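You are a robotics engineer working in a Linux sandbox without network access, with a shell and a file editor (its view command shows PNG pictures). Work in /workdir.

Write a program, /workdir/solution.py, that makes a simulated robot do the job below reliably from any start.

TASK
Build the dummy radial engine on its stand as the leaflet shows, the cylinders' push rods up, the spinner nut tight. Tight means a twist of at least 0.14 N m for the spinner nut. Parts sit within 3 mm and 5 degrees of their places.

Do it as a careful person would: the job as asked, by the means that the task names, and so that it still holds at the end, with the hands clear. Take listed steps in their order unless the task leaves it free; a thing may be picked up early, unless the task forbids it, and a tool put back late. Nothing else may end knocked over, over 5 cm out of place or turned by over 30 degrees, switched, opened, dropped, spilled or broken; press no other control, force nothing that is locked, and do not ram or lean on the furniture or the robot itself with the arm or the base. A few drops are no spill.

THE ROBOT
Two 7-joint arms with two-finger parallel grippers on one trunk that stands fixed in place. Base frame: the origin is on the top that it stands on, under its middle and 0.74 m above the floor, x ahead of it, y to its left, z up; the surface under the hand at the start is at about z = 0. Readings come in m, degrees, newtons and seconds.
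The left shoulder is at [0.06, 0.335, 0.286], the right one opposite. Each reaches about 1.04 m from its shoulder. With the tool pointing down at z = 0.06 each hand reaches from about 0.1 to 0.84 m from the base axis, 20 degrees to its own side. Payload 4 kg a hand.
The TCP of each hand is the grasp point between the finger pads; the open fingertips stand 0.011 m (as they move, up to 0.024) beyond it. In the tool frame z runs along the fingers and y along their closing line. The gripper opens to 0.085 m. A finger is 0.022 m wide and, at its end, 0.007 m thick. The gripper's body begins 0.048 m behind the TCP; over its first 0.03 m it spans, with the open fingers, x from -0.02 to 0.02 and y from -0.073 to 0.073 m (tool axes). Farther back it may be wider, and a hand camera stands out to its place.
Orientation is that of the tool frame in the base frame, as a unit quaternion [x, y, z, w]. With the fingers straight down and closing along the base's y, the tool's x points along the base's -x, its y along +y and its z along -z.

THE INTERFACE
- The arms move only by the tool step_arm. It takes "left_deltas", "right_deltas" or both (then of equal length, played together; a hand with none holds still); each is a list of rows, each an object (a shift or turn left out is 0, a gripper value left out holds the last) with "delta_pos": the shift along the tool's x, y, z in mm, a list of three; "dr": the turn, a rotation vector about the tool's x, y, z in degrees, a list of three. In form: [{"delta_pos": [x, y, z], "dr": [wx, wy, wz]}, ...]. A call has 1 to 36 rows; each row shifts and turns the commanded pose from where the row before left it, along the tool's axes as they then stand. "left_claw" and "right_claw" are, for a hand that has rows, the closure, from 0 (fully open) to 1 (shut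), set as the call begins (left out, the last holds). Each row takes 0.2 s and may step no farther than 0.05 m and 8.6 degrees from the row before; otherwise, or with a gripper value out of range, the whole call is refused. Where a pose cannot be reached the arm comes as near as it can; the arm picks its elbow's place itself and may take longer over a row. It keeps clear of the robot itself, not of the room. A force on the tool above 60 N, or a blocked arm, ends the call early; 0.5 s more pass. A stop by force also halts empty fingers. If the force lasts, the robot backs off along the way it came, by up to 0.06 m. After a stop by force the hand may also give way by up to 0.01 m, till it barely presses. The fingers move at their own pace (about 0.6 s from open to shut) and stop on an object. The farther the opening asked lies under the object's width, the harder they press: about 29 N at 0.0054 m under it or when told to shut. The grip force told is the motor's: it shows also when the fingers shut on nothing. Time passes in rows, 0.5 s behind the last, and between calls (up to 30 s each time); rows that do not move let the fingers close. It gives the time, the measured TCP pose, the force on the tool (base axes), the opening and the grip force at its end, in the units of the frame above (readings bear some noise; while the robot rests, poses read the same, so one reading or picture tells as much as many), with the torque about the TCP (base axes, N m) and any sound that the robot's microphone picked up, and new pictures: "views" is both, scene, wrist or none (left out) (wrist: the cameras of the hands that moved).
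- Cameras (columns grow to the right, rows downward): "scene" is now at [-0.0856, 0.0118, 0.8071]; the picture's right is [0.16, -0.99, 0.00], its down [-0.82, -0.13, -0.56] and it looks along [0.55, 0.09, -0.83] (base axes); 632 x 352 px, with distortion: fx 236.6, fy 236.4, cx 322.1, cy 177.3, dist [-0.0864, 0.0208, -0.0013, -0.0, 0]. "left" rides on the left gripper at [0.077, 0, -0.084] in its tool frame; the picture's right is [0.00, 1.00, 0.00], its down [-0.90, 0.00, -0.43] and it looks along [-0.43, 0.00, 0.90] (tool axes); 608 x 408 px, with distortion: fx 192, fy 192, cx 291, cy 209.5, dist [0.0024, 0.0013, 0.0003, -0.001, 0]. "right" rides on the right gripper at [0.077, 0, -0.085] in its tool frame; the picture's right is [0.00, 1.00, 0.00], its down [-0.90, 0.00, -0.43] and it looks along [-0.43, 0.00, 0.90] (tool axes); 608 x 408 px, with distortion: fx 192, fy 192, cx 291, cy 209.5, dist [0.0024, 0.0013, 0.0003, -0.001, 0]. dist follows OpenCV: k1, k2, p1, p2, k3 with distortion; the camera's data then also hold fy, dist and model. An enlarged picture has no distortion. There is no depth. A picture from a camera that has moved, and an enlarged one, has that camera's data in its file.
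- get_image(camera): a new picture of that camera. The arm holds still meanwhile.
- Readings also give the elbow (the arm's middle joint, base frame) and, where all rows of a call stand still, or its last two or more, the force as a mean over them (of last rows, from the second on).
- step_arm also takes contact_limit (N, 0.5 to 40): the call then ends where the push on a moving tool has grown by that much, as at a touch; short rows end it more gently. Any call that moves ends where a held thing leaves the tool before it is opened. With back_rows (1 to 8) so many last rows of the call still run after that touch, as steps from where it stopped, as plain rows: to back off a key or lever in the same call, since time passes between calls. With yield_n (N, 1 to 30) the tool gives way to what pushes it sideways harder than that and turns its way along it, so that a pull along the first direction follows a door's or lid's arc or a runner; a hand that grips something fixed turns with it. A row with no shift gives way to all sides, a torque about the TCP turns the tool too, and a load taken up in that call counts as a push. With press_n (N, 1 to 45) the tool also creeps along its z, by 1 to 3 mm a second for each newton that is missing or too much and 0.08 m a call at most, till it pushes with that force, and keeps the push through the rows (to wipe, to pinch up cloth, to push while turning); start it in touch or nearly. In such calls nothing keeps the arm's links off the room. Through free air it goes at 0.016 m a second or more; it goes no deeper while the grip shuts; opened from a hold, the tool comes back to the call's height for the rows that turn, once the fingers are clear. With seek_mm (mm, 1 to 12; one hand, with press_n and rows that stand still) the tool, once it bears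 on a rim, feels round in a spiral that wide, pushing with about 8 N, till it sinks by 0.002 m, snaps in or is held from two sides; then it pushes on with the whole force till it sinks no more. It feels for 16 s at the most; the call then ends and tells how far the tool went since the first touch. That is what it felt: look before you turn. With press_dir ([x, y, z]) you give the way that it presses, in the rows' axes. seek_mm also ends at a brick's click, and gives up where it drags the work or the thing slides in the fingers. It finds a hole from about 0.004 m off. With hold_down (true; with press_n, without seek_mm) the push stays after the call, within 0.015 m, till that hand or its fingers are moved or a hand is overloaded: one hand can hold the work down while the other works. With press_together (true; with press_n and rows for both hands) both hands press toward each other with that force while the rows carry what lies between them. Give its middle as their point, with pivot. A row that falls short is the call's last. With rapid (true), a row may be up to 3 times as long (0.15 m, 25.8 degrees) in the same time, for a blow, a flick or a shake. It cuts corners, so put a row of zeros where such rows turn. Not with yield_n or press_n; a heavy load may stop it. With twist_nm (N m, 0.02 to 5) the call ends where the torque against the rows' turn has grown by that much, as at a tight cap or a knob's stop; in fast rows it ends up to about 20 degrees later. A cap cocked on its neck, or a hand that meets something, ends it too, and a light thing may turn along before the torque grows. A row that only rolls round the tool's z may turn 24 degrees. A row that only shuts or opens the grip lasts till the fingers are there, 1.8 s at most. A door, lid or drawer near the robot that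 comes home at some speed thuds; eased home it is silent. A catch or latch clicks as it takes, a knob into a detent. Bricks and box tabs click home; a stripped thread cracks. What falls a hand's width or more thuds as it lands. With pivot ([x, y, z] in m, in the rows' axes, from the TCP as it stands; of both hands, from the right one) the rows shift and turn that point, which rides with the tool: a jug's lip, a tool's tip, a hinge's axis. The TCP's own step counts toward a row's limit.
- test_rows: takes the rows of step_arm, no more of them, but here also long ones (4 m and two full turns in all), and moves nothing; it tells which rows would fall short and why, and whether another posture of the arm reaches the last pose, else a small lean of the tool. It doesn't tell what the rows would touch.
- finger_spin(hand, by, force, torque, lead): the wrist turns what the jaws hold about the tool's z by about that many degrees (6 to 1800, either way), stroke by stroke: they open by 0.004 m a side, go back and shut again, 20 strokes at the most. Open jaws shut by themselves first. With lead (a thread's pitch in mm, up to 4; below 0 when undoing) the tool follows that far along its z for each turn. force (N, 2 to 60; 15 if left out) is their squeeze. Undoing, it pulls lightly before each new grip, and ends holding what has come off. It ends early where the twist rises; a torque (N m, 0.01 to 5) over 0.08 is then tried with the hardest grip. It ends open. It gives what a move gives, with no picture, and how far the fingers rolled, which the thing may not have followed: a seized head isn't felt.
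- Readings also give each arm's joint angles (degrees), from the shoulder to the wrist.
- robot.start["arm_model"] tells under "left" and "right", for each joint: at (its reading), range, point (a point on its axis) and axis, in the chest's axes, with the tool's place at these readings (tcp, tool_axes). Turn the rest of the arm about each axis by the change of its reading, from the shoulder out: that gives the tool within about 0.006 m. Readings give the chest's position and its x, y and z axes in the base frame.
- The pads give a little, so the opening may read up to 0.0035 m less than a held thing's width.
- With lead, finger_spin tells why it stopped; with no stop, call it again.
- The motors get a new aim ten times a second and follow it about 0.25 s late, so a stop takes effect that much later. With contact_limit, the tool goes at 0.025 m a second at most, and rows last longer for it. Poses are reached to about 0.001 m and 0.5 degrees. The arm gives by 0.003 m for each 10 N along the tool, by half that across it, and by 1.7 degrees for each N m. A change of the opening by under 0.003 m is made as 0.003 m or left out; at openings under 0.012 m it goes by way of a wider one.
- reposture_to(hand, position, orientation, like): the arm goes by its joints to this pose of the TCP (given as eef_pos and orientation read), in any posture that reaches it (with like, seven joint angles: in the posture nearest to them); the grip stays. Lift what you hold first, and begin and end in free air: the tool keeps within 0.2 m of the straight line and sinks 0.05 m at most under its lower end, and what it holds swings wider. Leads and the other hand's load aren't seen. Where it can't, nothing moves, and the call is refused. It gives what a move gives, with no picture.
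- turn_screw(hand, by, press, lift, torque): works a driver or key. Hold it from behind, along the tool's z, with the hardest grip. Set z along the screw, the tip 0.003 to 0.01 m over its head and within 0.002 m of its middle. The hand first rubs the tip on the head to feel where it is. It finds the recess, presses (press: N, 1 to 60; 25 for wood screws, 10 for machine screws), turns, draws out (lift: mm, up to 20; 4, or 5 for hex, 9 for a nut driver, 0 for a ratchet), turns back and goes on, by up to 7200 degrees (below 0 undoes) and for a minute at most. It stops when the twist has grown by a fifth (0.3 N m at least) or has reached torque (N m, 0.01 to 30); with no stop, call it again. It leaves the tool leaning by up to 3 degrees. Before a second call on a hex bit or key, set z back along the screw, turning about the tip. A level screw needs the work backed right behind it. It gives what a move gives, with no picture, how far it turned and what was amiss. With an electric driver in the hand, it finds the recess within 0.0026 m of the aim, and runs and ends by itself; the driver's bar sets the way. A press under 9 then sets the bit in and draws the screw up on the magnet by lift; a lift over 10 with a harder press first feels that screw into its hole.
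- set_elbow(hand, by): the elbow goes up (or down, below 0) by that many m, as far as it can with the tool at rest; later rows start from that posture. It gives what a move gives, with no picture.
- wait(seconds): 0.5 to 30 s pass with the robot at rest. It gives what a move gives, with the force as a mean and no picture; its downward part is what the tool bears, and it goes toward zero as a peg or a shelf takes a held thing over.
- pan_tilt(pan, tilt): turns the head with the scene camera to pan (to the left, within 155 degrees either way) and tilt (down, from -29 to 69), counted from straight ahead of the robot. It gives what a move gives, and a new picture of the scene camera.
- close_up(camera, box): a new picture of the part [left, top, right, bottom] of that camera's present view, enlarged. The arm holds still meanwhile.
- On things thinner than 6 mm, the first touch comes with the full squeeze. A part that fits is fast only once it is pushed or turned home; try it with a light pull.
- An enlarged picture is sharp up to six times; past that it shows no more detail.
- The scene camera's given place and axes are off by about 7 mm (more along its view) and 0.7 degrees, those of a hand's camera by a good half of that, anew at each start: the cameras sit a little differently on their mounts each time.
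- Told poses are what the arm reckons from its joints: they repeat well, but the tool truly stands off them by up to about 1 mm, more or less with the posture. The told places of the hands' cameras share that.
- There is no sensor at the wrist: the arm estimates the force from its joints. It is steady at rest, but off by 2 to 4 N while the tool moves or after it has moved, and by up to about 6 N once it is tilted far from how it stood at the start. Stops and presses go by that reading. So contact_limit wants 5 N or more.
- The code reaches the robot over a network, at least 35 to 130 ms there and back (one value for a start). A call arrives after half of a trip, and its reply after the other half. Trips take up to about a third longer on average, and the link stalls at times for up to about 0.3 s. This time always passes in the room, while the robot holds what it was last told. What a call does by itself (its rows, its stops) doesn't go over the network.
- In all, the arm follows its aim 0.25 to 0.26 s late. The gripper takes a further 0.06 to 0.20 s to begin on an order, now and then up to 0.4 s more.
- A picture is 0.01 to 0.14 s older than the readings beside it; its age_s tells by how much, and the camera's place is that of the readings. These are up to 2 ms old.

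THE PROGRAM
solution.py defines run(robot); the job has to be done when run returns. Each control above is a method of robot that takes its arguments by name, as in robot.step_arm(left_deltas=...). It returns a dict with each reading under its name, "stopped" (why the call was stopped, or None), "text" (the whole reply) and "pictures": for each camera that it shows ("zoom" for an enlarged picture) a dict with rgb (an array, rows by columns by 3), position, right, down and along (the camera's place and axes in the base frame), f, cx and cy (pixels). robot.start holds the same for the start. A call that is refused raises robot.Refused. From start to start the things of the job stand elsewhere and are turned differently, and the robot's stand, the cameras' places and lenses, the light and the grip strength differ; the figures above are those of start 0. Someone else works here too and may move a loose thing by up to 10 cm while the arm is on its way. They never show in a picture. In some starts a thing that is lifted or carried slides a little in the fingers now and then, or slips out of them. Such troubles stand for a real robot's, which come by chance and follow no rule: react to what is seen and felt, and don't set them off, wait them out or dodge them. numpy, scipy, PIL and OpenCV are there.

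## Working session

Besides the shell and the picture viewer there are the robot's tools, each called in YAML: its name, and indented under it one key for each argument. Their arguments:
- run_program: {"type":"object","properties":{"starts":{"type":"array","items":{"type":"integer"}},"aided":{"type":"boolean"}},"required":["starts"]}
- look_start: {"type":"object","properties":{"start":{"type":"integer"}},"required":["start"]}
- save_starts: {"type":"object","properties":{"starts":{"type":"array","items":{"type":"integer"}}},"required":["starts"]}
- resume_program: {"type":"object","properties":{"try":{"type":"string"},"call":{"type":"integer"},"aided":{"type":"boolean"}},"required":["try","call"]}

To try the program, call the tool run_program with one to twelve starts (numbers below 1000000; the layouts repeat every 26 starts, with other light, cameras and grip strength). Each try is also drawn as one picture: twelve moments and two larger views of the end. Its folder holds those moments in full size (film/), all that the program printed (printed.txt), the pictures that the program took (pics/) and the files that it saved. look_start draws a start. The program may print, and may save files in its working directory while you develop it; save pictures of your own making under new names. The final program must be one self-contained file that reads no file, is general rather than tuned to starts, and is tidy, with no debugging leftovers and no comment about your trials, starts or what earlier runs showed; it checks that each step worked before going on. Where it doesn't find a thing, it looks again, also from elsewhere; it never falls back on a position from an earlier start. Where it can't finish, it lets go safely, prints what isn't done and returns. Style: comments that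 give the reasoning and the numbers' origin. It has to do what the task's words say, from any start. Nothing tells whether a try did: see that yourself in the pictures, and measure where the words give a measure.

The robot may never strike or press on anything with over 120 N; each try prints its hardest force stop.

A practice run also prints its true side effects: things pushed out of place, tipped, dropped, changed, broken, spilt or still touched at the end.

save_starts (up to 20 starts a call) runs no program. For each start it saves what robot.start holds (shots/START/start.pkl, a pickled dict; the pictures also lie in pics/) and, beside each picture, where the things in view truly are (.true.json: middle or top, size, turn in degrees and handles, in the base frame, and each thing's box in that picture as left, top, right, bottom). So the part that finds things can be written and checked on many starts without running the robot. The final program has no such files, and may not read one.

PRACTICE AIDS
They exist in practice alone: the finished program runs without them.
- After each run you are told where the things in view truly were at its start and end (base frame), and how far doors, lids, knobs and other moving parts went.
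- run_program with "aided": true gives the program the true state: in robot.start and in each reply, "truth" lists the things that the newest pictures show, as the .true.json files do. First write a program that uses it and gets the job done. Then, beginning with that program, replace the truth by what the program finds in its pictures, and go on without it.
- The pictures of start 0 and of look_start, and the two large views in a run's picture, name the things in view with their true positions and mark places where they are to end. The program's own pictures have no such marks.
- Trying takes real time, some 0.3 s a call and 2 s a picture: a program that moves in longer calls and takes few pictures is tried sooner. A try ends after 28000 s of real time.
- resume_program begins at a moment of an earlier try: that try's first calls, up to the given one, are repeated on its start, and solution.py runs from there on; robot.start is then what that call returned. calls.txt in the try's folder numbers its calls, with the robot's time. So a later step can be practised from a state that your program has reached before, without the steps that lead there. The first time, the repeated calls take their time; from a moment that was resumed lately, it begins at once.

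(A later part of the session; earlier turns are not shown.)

```bash
cd /workdir && cat src/g_plan.py src/e_cell.py
```

```text
# ---------------------------------------------------------------- choosing how to hold a part

class Grasp:
    """The tool's pose on a part, with the closing line level and the fingers leaning about it.

    For righting, the part is turned a quarter about the closing line before it is set down; the
    fingers then lean the other way. rest is the turn in which it is set down.
    """

    def __init__(self, thing, grip, lean, righting):
        point, line, self.span = grip
        kind, pose, line = thing.kind, thing.pose, thing.pose[:3, :3] @ line
        facing = about('z', heading(line) - 90)
        local = inv(pose) @ frame(apply(pose, point)) @ facing @ FINGERS_DOWN @ about('y', lean)
        rolls = [facing @ about('y', roll) @ inv(facing) @ pose for roll in ([90, -90] if righting else [0, 9, -9])]
        if righting:
            rest = max(rolls, key=lambda turned: turned[2, 2] - (turned @ local)[2, 2] / 2)
        else:                   # a nut on its side is laid on its dome; else it would tip there and roll
            rest = min(rolls, key=lambda turned: turned[2, 2]) if kind is NUT and -0.1 < pose[2, 2] < 0.1 else pose
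        self.rights = rest[2, 2] > 0.95
        self.rest = kind.lying(about('z', heading(rest[:3, 0])) if self.rights else rest)
        depth, self.leans = np.inf, []
        for end in [pose] if thing.upright else [pose, self.rest]:
            # The fingertips' corners, 11 mm aside, stay 1.8 mm over the table, or less for the thin washer.
            tool, floor = end @ local, min(1.8 * MM, kind.shape.top / 6)
            if end[2, 2] > 0.95:
                floor = max(floor, end[2, 3] + kind.floor)
            depth = min(depth, (tool[2, 3] - 11 * MM * abs(tool[2, 0]) - floor) / max(-tool[2, 2], 0.1))
            self.leans.append(np.degrees(np.arctan2(tool[2, 0], -tool[2, 2])))
        self.tool = local @ shift(z=depth - fingertip(self.span))
        covered = not thing.upright or point[2] - depth / np.cos(lean * DEG) < kind.shape.top - 2.5 * MM
        stable = any(rest[2, :3] @ other[2, :3] > 0.97 for other in kind.rests)
        useful = not righting or stable and rest[2, 2] > pose[2, 2] + 0.7
        self.possible = covered and useful and abs(line[2]) < 0.17 and np.abs(self.leans).max() < 62


@cache
def hand_at(opening):
    return hand_shape(opening)


def clearance(tool, opening, points):
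    """The least distance between the hand and some points, up to 20 mm."""
    local = apply(inv(tool), points)
    local = local[(np.abs(local - [0.027, 0, -0.088]) < [0.093, 0.1, 0.132]).all(1)]      # near the hand's bounds
    return hand_at(opening).gap(local).min(initial=0.02) if len(local) else 0.02


CARRY_HEIGHT = 0.19         # a part's height when it arrives over the engine: clear of the shaft
NUT_START = 150             # degrees that the nut is turned under a light push, so that its thread catches


class Plan:
    """Which arm takes which thing, how, and whether only to fetch it to a better place.

    grasp: None if the thing is dragged under the shut fingertips; opening: that of the fingers
    before they close; way: the tool's poses for picking it up or dragging it; goal: the part's
    pose at the end and the tool's way there and back.
    """

    def __init__(self, cost, arm, thing, grasp, opening, fetch, points):
        self.cost, self.arm, self.thing, self.grasp, self.opening = cost, arm, thing, grasp, opening
        self.fetch, self.points = fetch, points
        self.way = self.goal = None


class Planner:
    """The arm nearer to the stand builds. Parts that it cannot take as it needs them are first
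    fetched, by either arm, to a free spot."""

    def __init__(self, bench):
        self.bench, self.room, self.arms = bench, bench.room, bench.cell.arms
        self.builder = min(self.arms, key=lambda arm: self.room.from_stand(arm.chain.points[1]))
        self.failed = []            # plans that have failed since the last part was fitted

    # ---- where to

    def seats(self, kind):
        """The poses that the next part of a kind may take."""
        stand = self.room.stand
        if kind is CYLINDER:
            slots = [stand @ about('z', k * 360 / 7) @ shift(32.5 * MM, 0, kind.seat) for k in range(7)]
            return [slot for slot in slots if all(norm(slot - part.pose) > 0.1 for part in self.bench.fitted)]
        # The leaflet shows the propeller square to the stand's middle line.
        turns = (90, 270) if kind is PROPELLER else range(0, 360, 30)
        return [stand @ about('z', turn) @ shift(z=kind.seat) for turn in turns]

    def way_to_seat(self, plan):
        kind, grasp = plan.thing.kind, plan.grasp
        picked = plan.thing.pose @ grasp.tool
        for seat in sorted(self.seats(kind), key=lambda seat: heading_change(picked, seat @ grasp.tool)):
            home = seat @ grasp.tool
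            end = home @ about('z', NUT_START + 20) if kind is NUT else home
            way = [shift(z=CARRY_HEIGHT - seat[2, 3]) @ home, home, end, end @ shift(z=-0.07)]
            if (clearance(shift(z=4 * MM) @ home, grasp.span + 8 * MM, plan.points) > 0
                    and len(self.builder.postures_for(way))):
                return seat, way
        return None

    def free_spots(self, thing, points):
        """Bare places before the leaflet and in the builder's reach; best are those near a thing, with room all round."""
        room = self.room
        spots = np.mgrid[-0.3:0.8:0.03, -0.9:0.9:0.03, 0:1].reshape(3, -1).T
        reach, to_stand = norm((spots - self.builder.chain.points[1])[:, :2], axis=1), room.from_stand(spots)
        spots = spots[(reach > 0.29) & (reach < 0.69) & (to_stand > 0.18) & (to_stand < 0.52)
                      & (room.inside_table(spots) > 0.06) & (room.gap(spots + 0.1 * UP) > 0.11)
                      & (apply(inv(room.leaflet), spots)[:, 1] > -0.02)]
        awkward = np.abs(norm((spots - self.builder.chain.points[1])[:, :2], axis=1) - 0.475)
        taken = np.vstack([points, *(outline for _, outline in self.bench.strangers)])
        spare = KDTree(taken[:, :2]).query(spots[:, :2])[0] - min(thing.kind.shape.radius, 0.05)
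        cost = (norm(spots - thing.middle, axis=1) - 5 * np.minimum(spare, 0.05) + 4 * np.maximum(awkward, 0.145)
                - 2 * np.minimum(room.inside_table(spots), 0.2) - 4 * np.minimum(room.gap(spots + 0.1 * UP), 0.17))
        good = (spare > 0.025) & (norm(spots - thing.middle, axis=1) > 0.04 * thing.upright)
        return spots[good][np.argsort(cost[good])]

    def is_handy(self, thing, points):
        """Whether the builder could take a part with upright fingers or, if it is not upright, could right it."""
        if not thing.upright:
            plans = self.options(thing, points, only_righting=True)
            return self.best(plan for plan in plans if plan.arm is self.builder) is not None
        tools = (thing.pose @ Grasp(thing, grip, 0, False).tool for grip in thing.kind.grips[::3])
        return any(len(self.builder.postures_for([shift(z=0.08) @ tool, tool])) for tool in tools)

    def way_to_spot(self, plan):
        kind, grasp, points = plan.thing.kind, plan.grasp, plan.points
        spots, looks_ahead = self.free_spots(plan.thing, points), 0
        for some in spots[:6], spots[6::8]:
            for place, turn in product(some, (0, 45, -45, 90, -90, 135, -135, 180)):
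                pose = kind.lying(about('z', turn) @ grasp.rest, place)
                tool, centres = pose @ grasp.tool, [(apply(pose, centre), radius) for centre, radius in kind.balls]
                way = [shift(z=0.1) @ tool, tool, tool @ shift(z=-0.07)]
                if (all(norm(points - centre, axis=1).min() > radius + 0.015 and self.room.inside_table(centre) > 0.03
                        for centre, radius in centres)
                        and clearance(tool, grasp.span + 12 * MM, points) > 8 * MM and len(plan.arm.postures_for(way))):
                    if self.is_handy(Thing(kind, pose, 2), points):
                        return pose, way
                    if (looks_ahead := looks_ahead + 1) > 24 and not grasp.rights:
                        return None
        return None

    # ---- where from

    def stays_clear(self, way, opening, points):
        fingers = np.vstack(hand_at(opening).solids[:2])
        return all(clearance(pose, opening, points) > 0 and self.room.gap(apply(pose, fingers)).min() > 0
                   for a, b in zip(way, way[1:]) for pose in between(a, b, 0.015, 15))

    def way_to_pick(self, plan):
        """In along the fingers from as near as the air is free, and out straight up.

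        From under the plate's rim the part is first drawn outward, just clear of the table.
        """
        thing, grasp = plan.thing, plan.grasp
        tool, half = thing.pose @ grasp.tool, grasp.span / 2 / MM + 13
        low = np.vstack([apply(thing.pose, thing.kind.shape.cloud),
                         apply(tool, box((-11, 11), (-half, half), (fingertip(grasp.span) / MM,)))])
        innermost = low[self.room.from_stand(low).argmin()]
        outward, radius = (innermost - self.room.stand[:3, 3]) * [1, 1, 0], self.room.from_stand(innermost)
        under = PLATE_RADIUS + 8 * MM - radius
        out = [tool]
        if under > 0 and innermost[2] < PLATE_HEIGHT:
            out += [shift(z=3 * MM) @ tool, frame(3 * MM * UP + 1.3 * under * outward / radius) @ tool]
        for height in 0.08, 0.14:
            way = [tool @ shift(z=-height), *out, shift(z=height) @ out[-1]]
            if (len(plan.arm.postures_for(way)) and self.stays_clear(way[:2], plan.opening, plan.points)
                    and self.stays_clear(way[1:], grasp.span, plan.points)):
                return way
        return None

    def reluctance(self, arm, tool):
        """The cost of calling the second arm, of moving the hand, and of trying again what has failed."""
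        failures = sum(plan.arm is arm and norm((plan.way[1] - tool)[:3, 3]) < 0.03
                       and heading_change(plan.way[1], tool) < 40 for plan in self.failed)
        there = any(arm.is_near(tool @ shift(z=-height)) for height in (0.08, 0.14))
        moving = 12 + 70 * (arm is not self.builder) + heading_change(arm.pose, tool) / 30
        return 25 * failures + moving * (not there)

    def options(self, thing, points, only_righting=False):
        """Plans, still without their ways, for all grasps that keep the hand off the neighbours."""
        kind, near = thing.kind, points[norm(points - thing.middle, axis=1) < 0.3]
        rightings = [False] if thing.upright else [True] if only_righting else [True, False]
        for (rank, grip), lean, righting in product(enumerate(kind.grips + kind.spare_grips),
                                                    (0, 15, -15, 30, -30, 45, -45, 60), rightings):
            grasp = Grasp(thing, grip, lean, righting)
            if not grasp.possible:
                continue
            tool = thing.pose @ grasp.tool
            room, play = max((min(clearance(tool, grasp.span + play, near), 6 * MM) + play / 4, play)
                             for play in (16 * MM, 8 * MM))
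            if room < play / 4 + 1 * MM:
                continue
            # Costs are in degrees of lean. Upright fingers are best and a low camera is worst;
            # then come room for the fingers, the kind's first grip, and a part that is plainly seen.
            cost = max(max(lean, -1.5 * lean) for lean in grasp.leans) + 6 * (10 - room / MM)
            cost += (norm(grip[0] - kind.grips[0][0]) + abs(grip[2] - kind.grips[0][2])) / MM / 2
            cost += 30 * max(0.0, 1.8 - thing.merit) + 120 * (not thing.upright and not righting)
            direct = kind is self.bench.due and thing.upright and rank < len(kind.grips) and not (kind is NUT and lean)
            for arm in self.arms:
                extra = self.reluctance(arm, tool)
                for fetch in (True, False) if direct and arm is self.builder else (True,):
                    yield Plan(cost + extra + 60 * fetch, arm, thing, grasp, grasp.span + play, fetch, points)

    def best(self, plans):
        """The cheapest of some plans that the arms can carry out; None if there is none."""
        for plan in sorted(plans, key=lambda plan: plan.cost):
            plan.way = self.way_to_pick(plan)
            plan.goal = plan.way and (self.way_to_spot(plan) if plan.fetch else self.way_to_seat(plan))
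            if plan.goal:
                return plan
        return None

    def drag(self, thing):
        """A plan to draw a flat part into the open, where the fingers have room to take it.

        This is the only way for a propeller whose hub is hemmed in: its twisted blades roll over in a grip.
        """
        kind, points = thing.kind, self.bench.obstacles(but=thing)
        if kind not in (PROPELLER, HUB) or not thing.upright:
            return None
        others, body = KDTree(points), apply(thing.pose, kind.shape.cloud)
        outward = heading(thing.middle - self.room.stand[:3, 3])
        for distance, aside in product((0.04, 0.055, 0.07, 0.09, 0.12), (0, 25, -25, 50, -50, 75, -75, 110, -110, 180)):
            step = distance * about('z', outward + aside)[:3, 0]
            moved = Thing(kind, frame(step) @ thing.pose, 2)
            swept = others.query(body + np.linspace(0, step, 12)[:, None])[0].min(1)
            if (self.room.from_stand(moved.middle) < 0.16 or self.room.inside_table(moved.middle) < 0.04
                    or swept.min() < min(swept[0], 6 * MM) or not any(map(self.way_to_pick, self.options(moved, points)))):
                continue
            top = frame(apply(thing.pose, [0, 0, kind.shape.top + fingertip(0)]))
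            touches = [(arm, top @ about('z', outward + turn) @ shift(x=off) @ FINGERS_DOWN, off)
                       for arm, off, turn in product(self.arms, (0, 4 * MM, 8 * MM), (0, 30, -30, 60, -60, 90, -90, 180))]
            for arm, touch, _ in sorted(touches, key=lambda item: self.reluctance(*item[:2]) + item[2] / MM):
                way = [shift(z=0.08) @ touch, touch, frame(step) @ touch, frame(step + 0.08 * UP) @ touch]
                if (clearance(touch, 0, points) > 2 * MM and self.stays_clear(way, 0, points)
                        and len(arm.postures_for(way))):
                    plan = Plan(0, arm, thing, None, 0, True, points)
                    plan.way, plan.goal = way, (moved.pose, way)
                    return plan
        return None

    def plan(self, things):
        return (self.best(plan for thing in things for plan in self.options(thing, self.bench.obstacles(but=thing)))
                or next(filter(None, map(self.drag, things)), None))

    def clear_rim(self):
        """A plan for a part that hugs the plate, where the growing engine would shut it in."""
        if self.bench.due is not CYLINDER or len(self.failed) > 5:
            return None
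        return self.plan([thing for thing in self.bench.things if thing.sure and self.room.from_stand(thing.middle) < 0.135])

    def make_room(self):
        """A plan to take a neighbour away from a due part that no hand can get at."""
        due = [apply(thing.pose, thing.kind.shape.middle) for thing in self.bench.loose(self.bench.due)]
        others = [thing for thing in self.bench.things if thing.sure and thing.kind is not self.bench.due]
        return self.plan([thing for thing in others if due
                          and thing.kind.shape.gap(apply(inv(thing.pose), due)).min() < 0.06])

# ---------------------------------------------------------------- the work place

def gap_to_post(points, foot, radius, height):
    """A lower bound of the distance from an upright cylinder."""
    aside, above = norm(points[..., :2] - foot[:2], axis=-1) - radius, points[..., 2] - height
    return np.where((aside > 0) & (above > 0), np.hypot(aside, above), np.maximum(aside, above))


# Spheres over the foot of the mast and along its pole: x, y, z and radius.
MAST_BALLS = np.array([(x, 0, 0.04, 0.065) for x in (-0.1, -0.05, 0, 0.04)]
                      + [(-0.16 * share, 0, 0.1 + 0.65 * share, 0.04) for share in np.linspace(0, 0.7, 10)])


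class Room:
    """What the arms must keep clear of.

    table: the frame of the table's top, x along it and y toward the wall; bounds: its least and
    greatest x and y in that frame.
    """

    def __init__(self, stand, leaflet, table, bounds):
        self.stand, self.leaflet, self.table, self.bounds = stand, leaflet, table, np.array(bounds)
        self.posts = [(PLATE_RADIUS + 3 * MM, 0.078), (0.02, 0.16)]     # plate with cylinders; shaft with nut

    def gap(self, points):
        """Distance from the wall, the leaflet and the robot's own mast, its foot and its head."""
        return np.min([self.bounds[1, 1] - apply(inv(self.table), points)[..., 1],
                       LEAFLET.gap(apply(inv(self.leaflet), points)) - 0.012,
                       off_segment(points, np.array([0, 0, 0.1]), np.array([-0.16, 0, 0.75])) - 0.05,
                       off_segment(points, np.array([-0.1, 0, 0.05]), np.array([0.03, 0, 0.05])) - 0.06,
                       norm(points - [-0.16, 0, 0.87], axis=-1) - 0.14], axis=0)

    def gap_over_parts(self, points):
        """Distance from the engine and from the layer that the loose parts lie in."""
        return np.min([points[..., 2] - 0.04]
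                      + [gap_to_post(points, self.stand[:3, 3], *post) for post in self.posts], axis=0)

    def inside_table(self, points):
        """The level distance from the table's nearest edge; negative beyond it."""
        local = apply(inv(self.table), points)[..., :2]
        return np.minimum(local - self.bounds[0], self.bounds[1] - local).min(-1)

    def from_stand(self, points):
        return norm(points[..., :2] - self.stand[:2, 3], axis=-1)


class Head:
    """The scene camera on its mast."""

    def __init__(self, cell):
        self.cell, self.lens = cell, cell.reading['pictures']['scene']
        self.offset = np.zeros(3)       # from this camera's reckoning of places to that of the arms

    def turn(self, pan, tilt):
        self.lens = self.cell.call('pan_tilt', pan=float(pan), tilt=float(tilt))['pictures']['scene']
        return View(self.lens, self.offset)

    def look(self, point=None, width=None):
        """The camera's whole view, or a close-up this wide around a point."""
        pose = View(self.lens, self.offset).pose
        return View(self.cell.picture('scene', self.lens, pose, point, width), self.offset)

    def align(self, engine, stand):
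        """Turn to the stand, and take the offset from where it appears. The mast's top is 0.16 m behind the origin."""
        self.turn(heading(stand[:3, 3] + [0.16, 0, 0]), 62)
        for merit, pose in self.look(stand[:3, 3], 0.4).search(engine, [stand], 0.04, keep=1):
            self.offset = self.offset + (stand - pose)[:3, 3]
            log('head', round(merit, 2), (self.offset / MM).round(1))  # DEV


class Cell:
    """The robot and its newest readings."""

    def __init__(self, robot):
        self.robot, self.reading = robot, dict(robot.start)
        self.head, self.arms = Head(self), [Arm(self, side) for side in ('left', 'right')]
        self.room = None

    def call(self, tool, **arguments):
        try:
            reply = getattr(self.robot, tool)(**arguments)
        except self.robot.Refused as refusal:
            raise Refusal(f'{tool} was refused: {refusal}') from refusal
        self.reading.update(reply)
        return reply

    def picture(self, camera, lens, pose, point=None, width=None):
        """A camera's whole picture, or a close-up this wide (m) around a point."""
        if point is None:
            return self.call('get_image', camera=camera)['pictures'][camera]
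        size, local = np.array(lens['rgb'].shape[1::-1]), apply(inv(pose), point)
        half = size / 2 * np.clip(width / local[2] * lens['f'] / size[0], 1 / 6, 1)     # sharp up to six times
        pixel = cv2.projectPoints(local[None], np.zeros(3), np.zeros(3), matrix_of(lens), lens['dist'])[0].ravel()
        middle = np.clip(pixel, half, size - half)
        box = np.r_[middle - half, middle + half].round().astype(int).tolist()
        return self.call('close_up', camera=camera, box=box)['pictures']['zoom']

    def robot_in(self, view):
        """The mask of what the robot itself may hide in a view."""
        mask = view.balls(MAST_BALLS[:, :3], MAST_BALLS[:, 3])
        for arm in self.arms:
            centres, radii = arm.balls(arm.posture[None])
            count = len(LINK_BALLS) if norm(view.eye - arm.pose[:3, 3]) < 0.15 else None    # not the camera's own hand
            column = arm.chain.points[1] * [[1, 1, share] for share in np.linspace(0, 1, 8)]
            mask |= view.balls(np.vstack([column, centres[0, :count]]), np.r_[[0.06] * 8, radii[:count]])
        for shape, pose in view.screens:
            mask |= view.silhouette(shape, pose)
        return mask > 0
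```

```bash
cd /workdir && cat src/f_survey.py
```

```text
# ---------------------------------------------------------------- finding the stand, the table and the leaflet

def level_grid(height, cell=0.01, reach=1.3):
    """Points of a level plane all round the robot, as rows by columns by 3."""
    steps = np.arange(-reach, reach, cell)
    return np.stack([*np.meshgrid(steps, steps), np.full((len(steps),) * 2, height)], -1)


def find_plate(views):
    """The middle of a red disc of the plate's size that has the table's green around it."""
    grid = level_grid(PLATE_HEIGHT, 5 * MM)
    radius = norm(level_grid(0, 5 * MM, 0.1301), axis=2)
    plate = (radius > 0.045) & (radius < PLATE_RADIUS)
    around = (radius > PLATE_RADIUS) & (radius < 0.13)

    def share(colour, kernel):
        seen = np.max([view.sample(view.colours[colour], grid) for view in views], axis=0)
        return cv2.filter2D(seen.astype(np.float32), -1, (kernel / kernel.sum()).astype(np.float32))

    merit = share('red', plate) * (0.5 + share('table', around)) - share('red', around)
    if merit.max() < 0.5:
        raise Setback('the stand is not in sight')
    return grid[np.unravel_index(merit.argmax(), merit.shape)]


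def find_top(views):
    """Points of the green top, and the heading in which it is longest."""
    grid = level_grid(0)
    green = np.max([view.sample(view.colours['table'], grid) for view in views], axis=0).astype(np.uint8)
    green = cv2.morphologyEx(green, cv2.MORPH_OPEN, np.ones((5, 5), np.uint8))
    _, labels, stats, _ = cv2.connectedComponentsWithStats(green)
    points = grid[(stats[labels, cv2.CC_STAT_AREA] > 300) & (green > 0)]        # patches of 3 dm2 and more
    if len(points) < 3000:
        raise Setback('the table is not in sight')
    return points, min(np.arange(0, 180, 0.5), key=lambda turn: np.ptp(points @ about('z', turn)[:3, 1]))


def find_leaflet(view, hidden, plate, along):
    """The leaflet stands along the table, a hand's length or two from the stand, and faces it."""
    mask = np.where(hidden, 0.5, ~view.colours['table'])
    found = []
    for facing in along, along + 180:
        for distance in 0.13, 0.25:
            pose = frame(plate * [1, 1, 0]) @ about('z', facing) @ shift(y=-distance)
            found += view.search(LEAFLET, [pose @ about('z', turn) for turn in range(-24, 25, 6)], 0.15, mask, 2)
    found = [better for _, pose in found
             for better in view.search(LEAFLET, [pose @ about('z', turn) for turn in range(-9, 10, 3)], 0.04, mask)]
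    return max(found, key=lambda item: item[0], default=(0, None))


def room_in(cell, views):
    plate, (top, along) = find_plate(views), find_top(views)
    merit, leaflet = max((find_leaflet(view, cell.robot_in(view), plate, along) for view in views),
                         key=lambda item: item[0])
    log('leaflet', round(merit, 2))  # DEV
    if merit < 0.6:
        raise Setback('the leaflet is not in sight')
    table = about('z', along if about('z', along)[:3, 1] @ leaflet[:3, 1] < 0 else along + 180)
    local = apply(inv(table), top)[:, :2]
    bounds = np.array([local.min(0), local.max(0)])
    # The wall rises from the top's rear edge. The head may put that 20 mm too far off, but the arms stand clear of it.
    bounds[1, 1] = max(bounds[1, 1] - 0.02, *(arm.chain.points[1] @ table[:3, 1] + 0.095 for arm in cell.arms))
    return Room(frame(plate) @ table @ about('z', 90), leaflet, table, bounds)


def survey_room(cell):
    """Look left and right of the arms; if that does not do, farther round and farther out as well."""
    views = [View(cell.head.lens)] + [cell.head.turn(pan, 62) for pan in (-40, 40)]
    with suppress(Setback):
        return room_in(cell, views)
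    return room_in(cell, views + [cell.head.turn(pan, 45) for pan in (75, 25, -25, -75)])


# ---------------------------------------------------------------- finding the parts

class Thing:
    """A part, where it was last seen, how well the picture bore that out, and whether that is enough to go by."""

    def __init__(self, kind, pose, merit=0.0, sure=True):
        self.kind, self.pose, self.merit, self.sure = kind, pose, merit, sure

    @property
    def middle(self):
        return apply(self.pose, self.kind.shape.middle)

    @property
    def upright(self):
        return self.pose[2, 2] > 0.95


def blobs(view, mask, least_area=120 * MM ** 2):
    """The patches of a mask that are big enough for a part: (mask, place on the table, size)."""
    closed = cv2.morphologyEx(mask.astype(np.uint8), cv2.MORPH_CLOSE, np.ones((3, 3), np.uint8))
    count, labels, stats, centres = cv2.connectedComponentsWithStats(closed)
    places, found = view.on_level(centres, 0.012), []
    thickness = cv2.distanceTransform(closed, cv2.DIST_L2, 3)
    for k in range(1, count):
        scale = view.scale(places[k])
        if stats[k, cv2.CC_STAT_AREA] > max(least_area * scale ** 2, 8) and thickness[labels == k].max() > 2.5 * MM * scale:
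            found.append((labels == k, places[k], stats[k, 2:4].max() / scale))
    return found


def match(view, kind, rest, blob, place, reach):
    """The best fit of a part that rests so near a place: (how well it explains the blob, thing).

    A thing's merit adds up its edges' response, its silhouette's contrast and the share of edges
    that agree. True parts reach 1.6 to 2.5, other things about 1.4.
    """
    shape, on_peg = kind.shape, kind is WASHER and rest[2, 3] > 0.01
    mask = view.colours['blue'] if on_peg else ~view.colours['table']
    is_round = kind not in (CYLINDER, PROPELLER) and abs(rest[2, 2]) > 0.95
    turns = [0] if is_round else range(0, 180, 3) if kind is PROPELLER else range(0, 360, 10)
    poses = [frame(place * [1, 1, 0]) @ about('z', turn) @ rest for turn in turns]
    fits = [(0, None)]
    for _, pose in view.search(shape, poses, reach, mask):
        pose, share = view.refine(shape, pose, (2, 2, 0, 0, 0, 0 if is_round else 5))
        body = view.silhouette(shape, pose) > 0
        explained = (body & blob).sum() / max(1, (mask & blob).sum())
        if explained > 0.2 and view.colours[kind.colour][body].sum() > 0.3 * view.standing_out(shape, pose).sum():
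            fits += [(merit + share + min(explained, 0.9) - 0.2 * on_peg, Thing(kind, pose, merit + share))
                     for merit, _ in view.search(shape, [pose], 0, mask)]
    return max(fits, key=lambda fit: fit[0])


def identify(view, blob, kinds, hint=None):
    """The part and the pose that best explain a blob; None if nothing fits. hint: a thing seen there before."""
    fits = [(0, None)]
    if hint and view.silhouette(hint.kind.shape, hint.pose)[blob].any():
        score, thing = match(view, hint.kind, frame(hint.middle * [-1, -1, 0]) @ hint.pose, blob, hint.middle, 0.01)
        # Where two looks agree, a poor view will do: from low down the flat faces mirror the table.
        if thing and hint.sure and norm(thing.middle - hint.middle) < 6 * MM:
            score, thing.merit = score + 0.35, thing.merit + 0.2
        fits.append((score, thing))
    for usual in True, False:
        for kind in kinds:
            colour = view.colours[kind.colour] & blob
            patches = blobs(view, colour, 80 * MM ** 2)
            if not patches or colour.sum() < 0.25 * blob.sum() * (kind is not WASHER):
                continue
            v, u = np.nonzero(colour)
            place, size = view.on_level([u.mean(), v.mean()], 0.012), max(patch[2] for patch in patches)
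            reach = np.clip(abs(size / 2 - kind.shape.radius) + 6 * MM, 8 * MM + kind.shape.radius / 5, 0.05)
            for rest in kind.rests[:kind.usual] if usual else kind.rests[kind.usual:]:
                score, thing = match(view, kind, rest, blob, place, reach)
                # A part lies in an unusual way only after a fall, so that has to fit clearly better.
                fits.append((score - 0.15 * (not usual), thing))
        if max(fit[0] for fit in fits) > 2.9:
            break
    RIVALS[:] = [(f[1].kind.name[:3], float(round(f[0], 2))) for f in sorted(fits, key=lambda item: -item[0])[:3] if f[1]]  # DEV
    thing = max(fits, key=lambda fit: fit[0])[1]
    return thing if thing and thing.merit > 1.5 else None


def grown(mask, pixels):
    return cv2.dilate(mask.astype(np.uint8), np.ones((2 * int(pixels) + 3,) * 2, np.uint8)) > 0


class Bench:
    """What lies on the table and what sits on the engine."""

    def __init__(self, cell):
        self.cell, self.room = cell, cell.room
        self.things, self.fitted = [], []
        self.peg = []               # the (shape, pose) of the washer's holder, once it has been seen
        self.strangers = []         # the (place, outline) of blobs that no part explains

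    @property
    def due(self):
        return STEPS[len(self.fitted)]

    def loose(self, kind):
        return [thing for thing in self.things if thing.kind is kind and thing.sure]

    def complete(self):
        """Whether all parts that are still to be fitted have been found."""
        rest = STEPS[len(self.fitted):]
        return all(len(self.loose(kind)) >= rest.count(kind) for kind in rest)

    def engine(self):
        return [(STAND, self.room.stand)] + [(part.kind.shape, part.pose) for part in self.fitted]

    def engine_shape(self):
        local = inv(self.room.stand)
        return Shape([apply(local @ pose, solid) for shape, pose in self.engine() for solid in shape.solids],
                     spacing=2.5 * MM)

    def obstacles(self, but=None):
        """Points on all that the hand must not touch."""
        items = [(thing.kind.shape, thing.pose) for thing in self.things if thing is not but]
        items += self.engine() + [(FOOT, self.room.stand)] + self.peg
        return np.vstack([apply(pose, shape.cloud) for shape, pose in items])

    def open_table(self, view):
        """The mask of the table's top as far as nothing but loose parts can hide it."""
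        pixels = np.stack(np.meshgrid(*map(np.arange, view.size)), -1)
        green = view.colours['table'] & (self.room.inside_table(view.on_level(pixels, 0)) > -0.03)
        green, top = cv2.morphologyEx(green.astype(np.uint8), cv2.MORPH_OPEN, np.ones((5, 5), np.uint8)), view.blank()
        if green.any():
            cv2.fillConvexPoly(top, cv2.convexHull(cv2.findNonZero(green)), 1)
        hidden = grown(top == 0, 1) | self.cell.robot_in(view)
        for shape, pose in self.engine() + [(FOOT, self.room.stand), (LEAFLET, self.room.leaflet)]:
            hidden |= grown(view.silhouette(shape, pose), (8 if shape is LEAFLET else 3) * MM * view.scale(pose[:3, 3]))
        return ~hidden

    def unexplained(self, view, open_table):
        """Blobs on the table that no known thing accounts for."""
        known = view.blank() > 0
        for shape, pose in self.peg:
            known |= grown(view.silhouette(shape, pose), 2) & ~view.colours['blue']
        for thing in self.things:
            known |= grown(view.silhouette(thing.kind.shape, thing.pose), 4 * MM * view.scale(thing.middle))
        return [blob for blob in blobs(view, open_table & ~view.colours['table'] & ~known) if blob[2] < 0.3]

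    def survey(self, camera, around, radius, again=None):
        """Bring the things near a point up to date: forget those that are gone, identify what is new.

        again: a known thing that is to be made out anew.
        """
        whole = camera.look()
        open_table = self.open_table(whole)
        for thing in [thing for thing in self.things if norm(thing.middle - around) < radius]:
            body = whole.standing_out(thing.kind.shape, thing.pose) > 0
            bare = (body & open_table & whole.colours['table']).sum() > 0.45 * body.sum()
            if thing is again or bare and whole.tool is not None:
                self.things.remove(thing)
                if thing is not again: log('gone', thing.kind.name, thing.middle.round(3))  # DEV
        queue = sorted((blob[1:] for blob in self.unexplained(whole, open_table) if norm(blob[1] - around) < radius),
                       key=lambda blob: norm(blob[0] - around))
        log_survey(self, whole, open_table, queue)  # DEV
        while queue:
            place, size = queue.pop(0)
            view = camera.look(place, max(0.16, 2 * size, 0.6 * norm(place - whole.eye)))
            self.read(view, place, around, radius, again)
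            queue = [blob for blob in queue if not view.frames(*blob)]

    def read(self, view, target, around, radius, hint):
        """Identify the new blobs in a close-up; one of parts that touch falls apart in a second round."""
        open_table, tried = self.open_table(view), []
        view.screens.append((PLATE, self.room.stand))
        while fresh := [blob for blob in self.unexplained(view, open_table) if norm(blob[1] - around) < radius
                        and (view.frames(*blob[1:]) or norm(blob[1] - target) < 0.03)
                        and all(norm(blob[1] - place) > 5 * MM for place in tried)]:
            blob, place, _ = min(fresh, key=lambda blob: norm(blob[1] - target))
            tried.append(place)
            thing = identify(view, blob, dict.fromkeys(STEPS[len(self.fitted):]), hint)
            log_found(view, blob, thing, hint)  # DEV
            self.strangers = [old for old in self.strangers if norm(old[0] - place) > 0.03]
            if thing is None:
                self.strangers.append((place, view.on_level(np.argwhere(blob)[::10, ::-1], 0.012)))
                continue
            # Only a hand's camera is exact. A part may pass for another with a merit up to 1.9, or 2.2 if half hidden.
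            aimed_at = hint is not None and norm(thing.middle - hint.middle) < 0.03
            half_hidden = (grown(blob, 0) & ~open_table).any()
            thing.sure = view.tool is not None and (thing.merit > (2.2 if half_hidden else 1.9) or aimed_at)
            same = [old for old in self.things if norm(old.middle - thing.middle) < 0.024]
            if thing.sure or not any(old.sure for old in same):
                self.things = [old for old in self.things if old not in same] + [thing]
            if thing.sure and thing.kind is WASHER and thing.pose[2, 3] > 0.01:
                self.peg = [(PEG, frame(thing.pose[:3, 3] * [1, 1, 0]))]

    def refine_leaflet(self, view):
        """A calibrated hand camera places the leaflet better than the head does."""
        mask = np.where(self.cell.robot_in(view), 0.5, ~view.colours['table'])
        for mm, degrees in (12, 2), (4, 0.7):
            poses = [self.room.leaflet @ shift(x * mm * MM, y * mm * MM) @ about('z', turn * degrees)
                     for x, y, turn in product(range(-2, 3), repeat=3)]
            for merit, pose in view.search(LEAFLET, poses, 0, mask, keep=1):
                log('leaflet', round(merit, 2), fmt(inv(self.room.leaflet) @ pose))  # DEV
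                if merit > 1:
                    self.room.leaflet = pose
```

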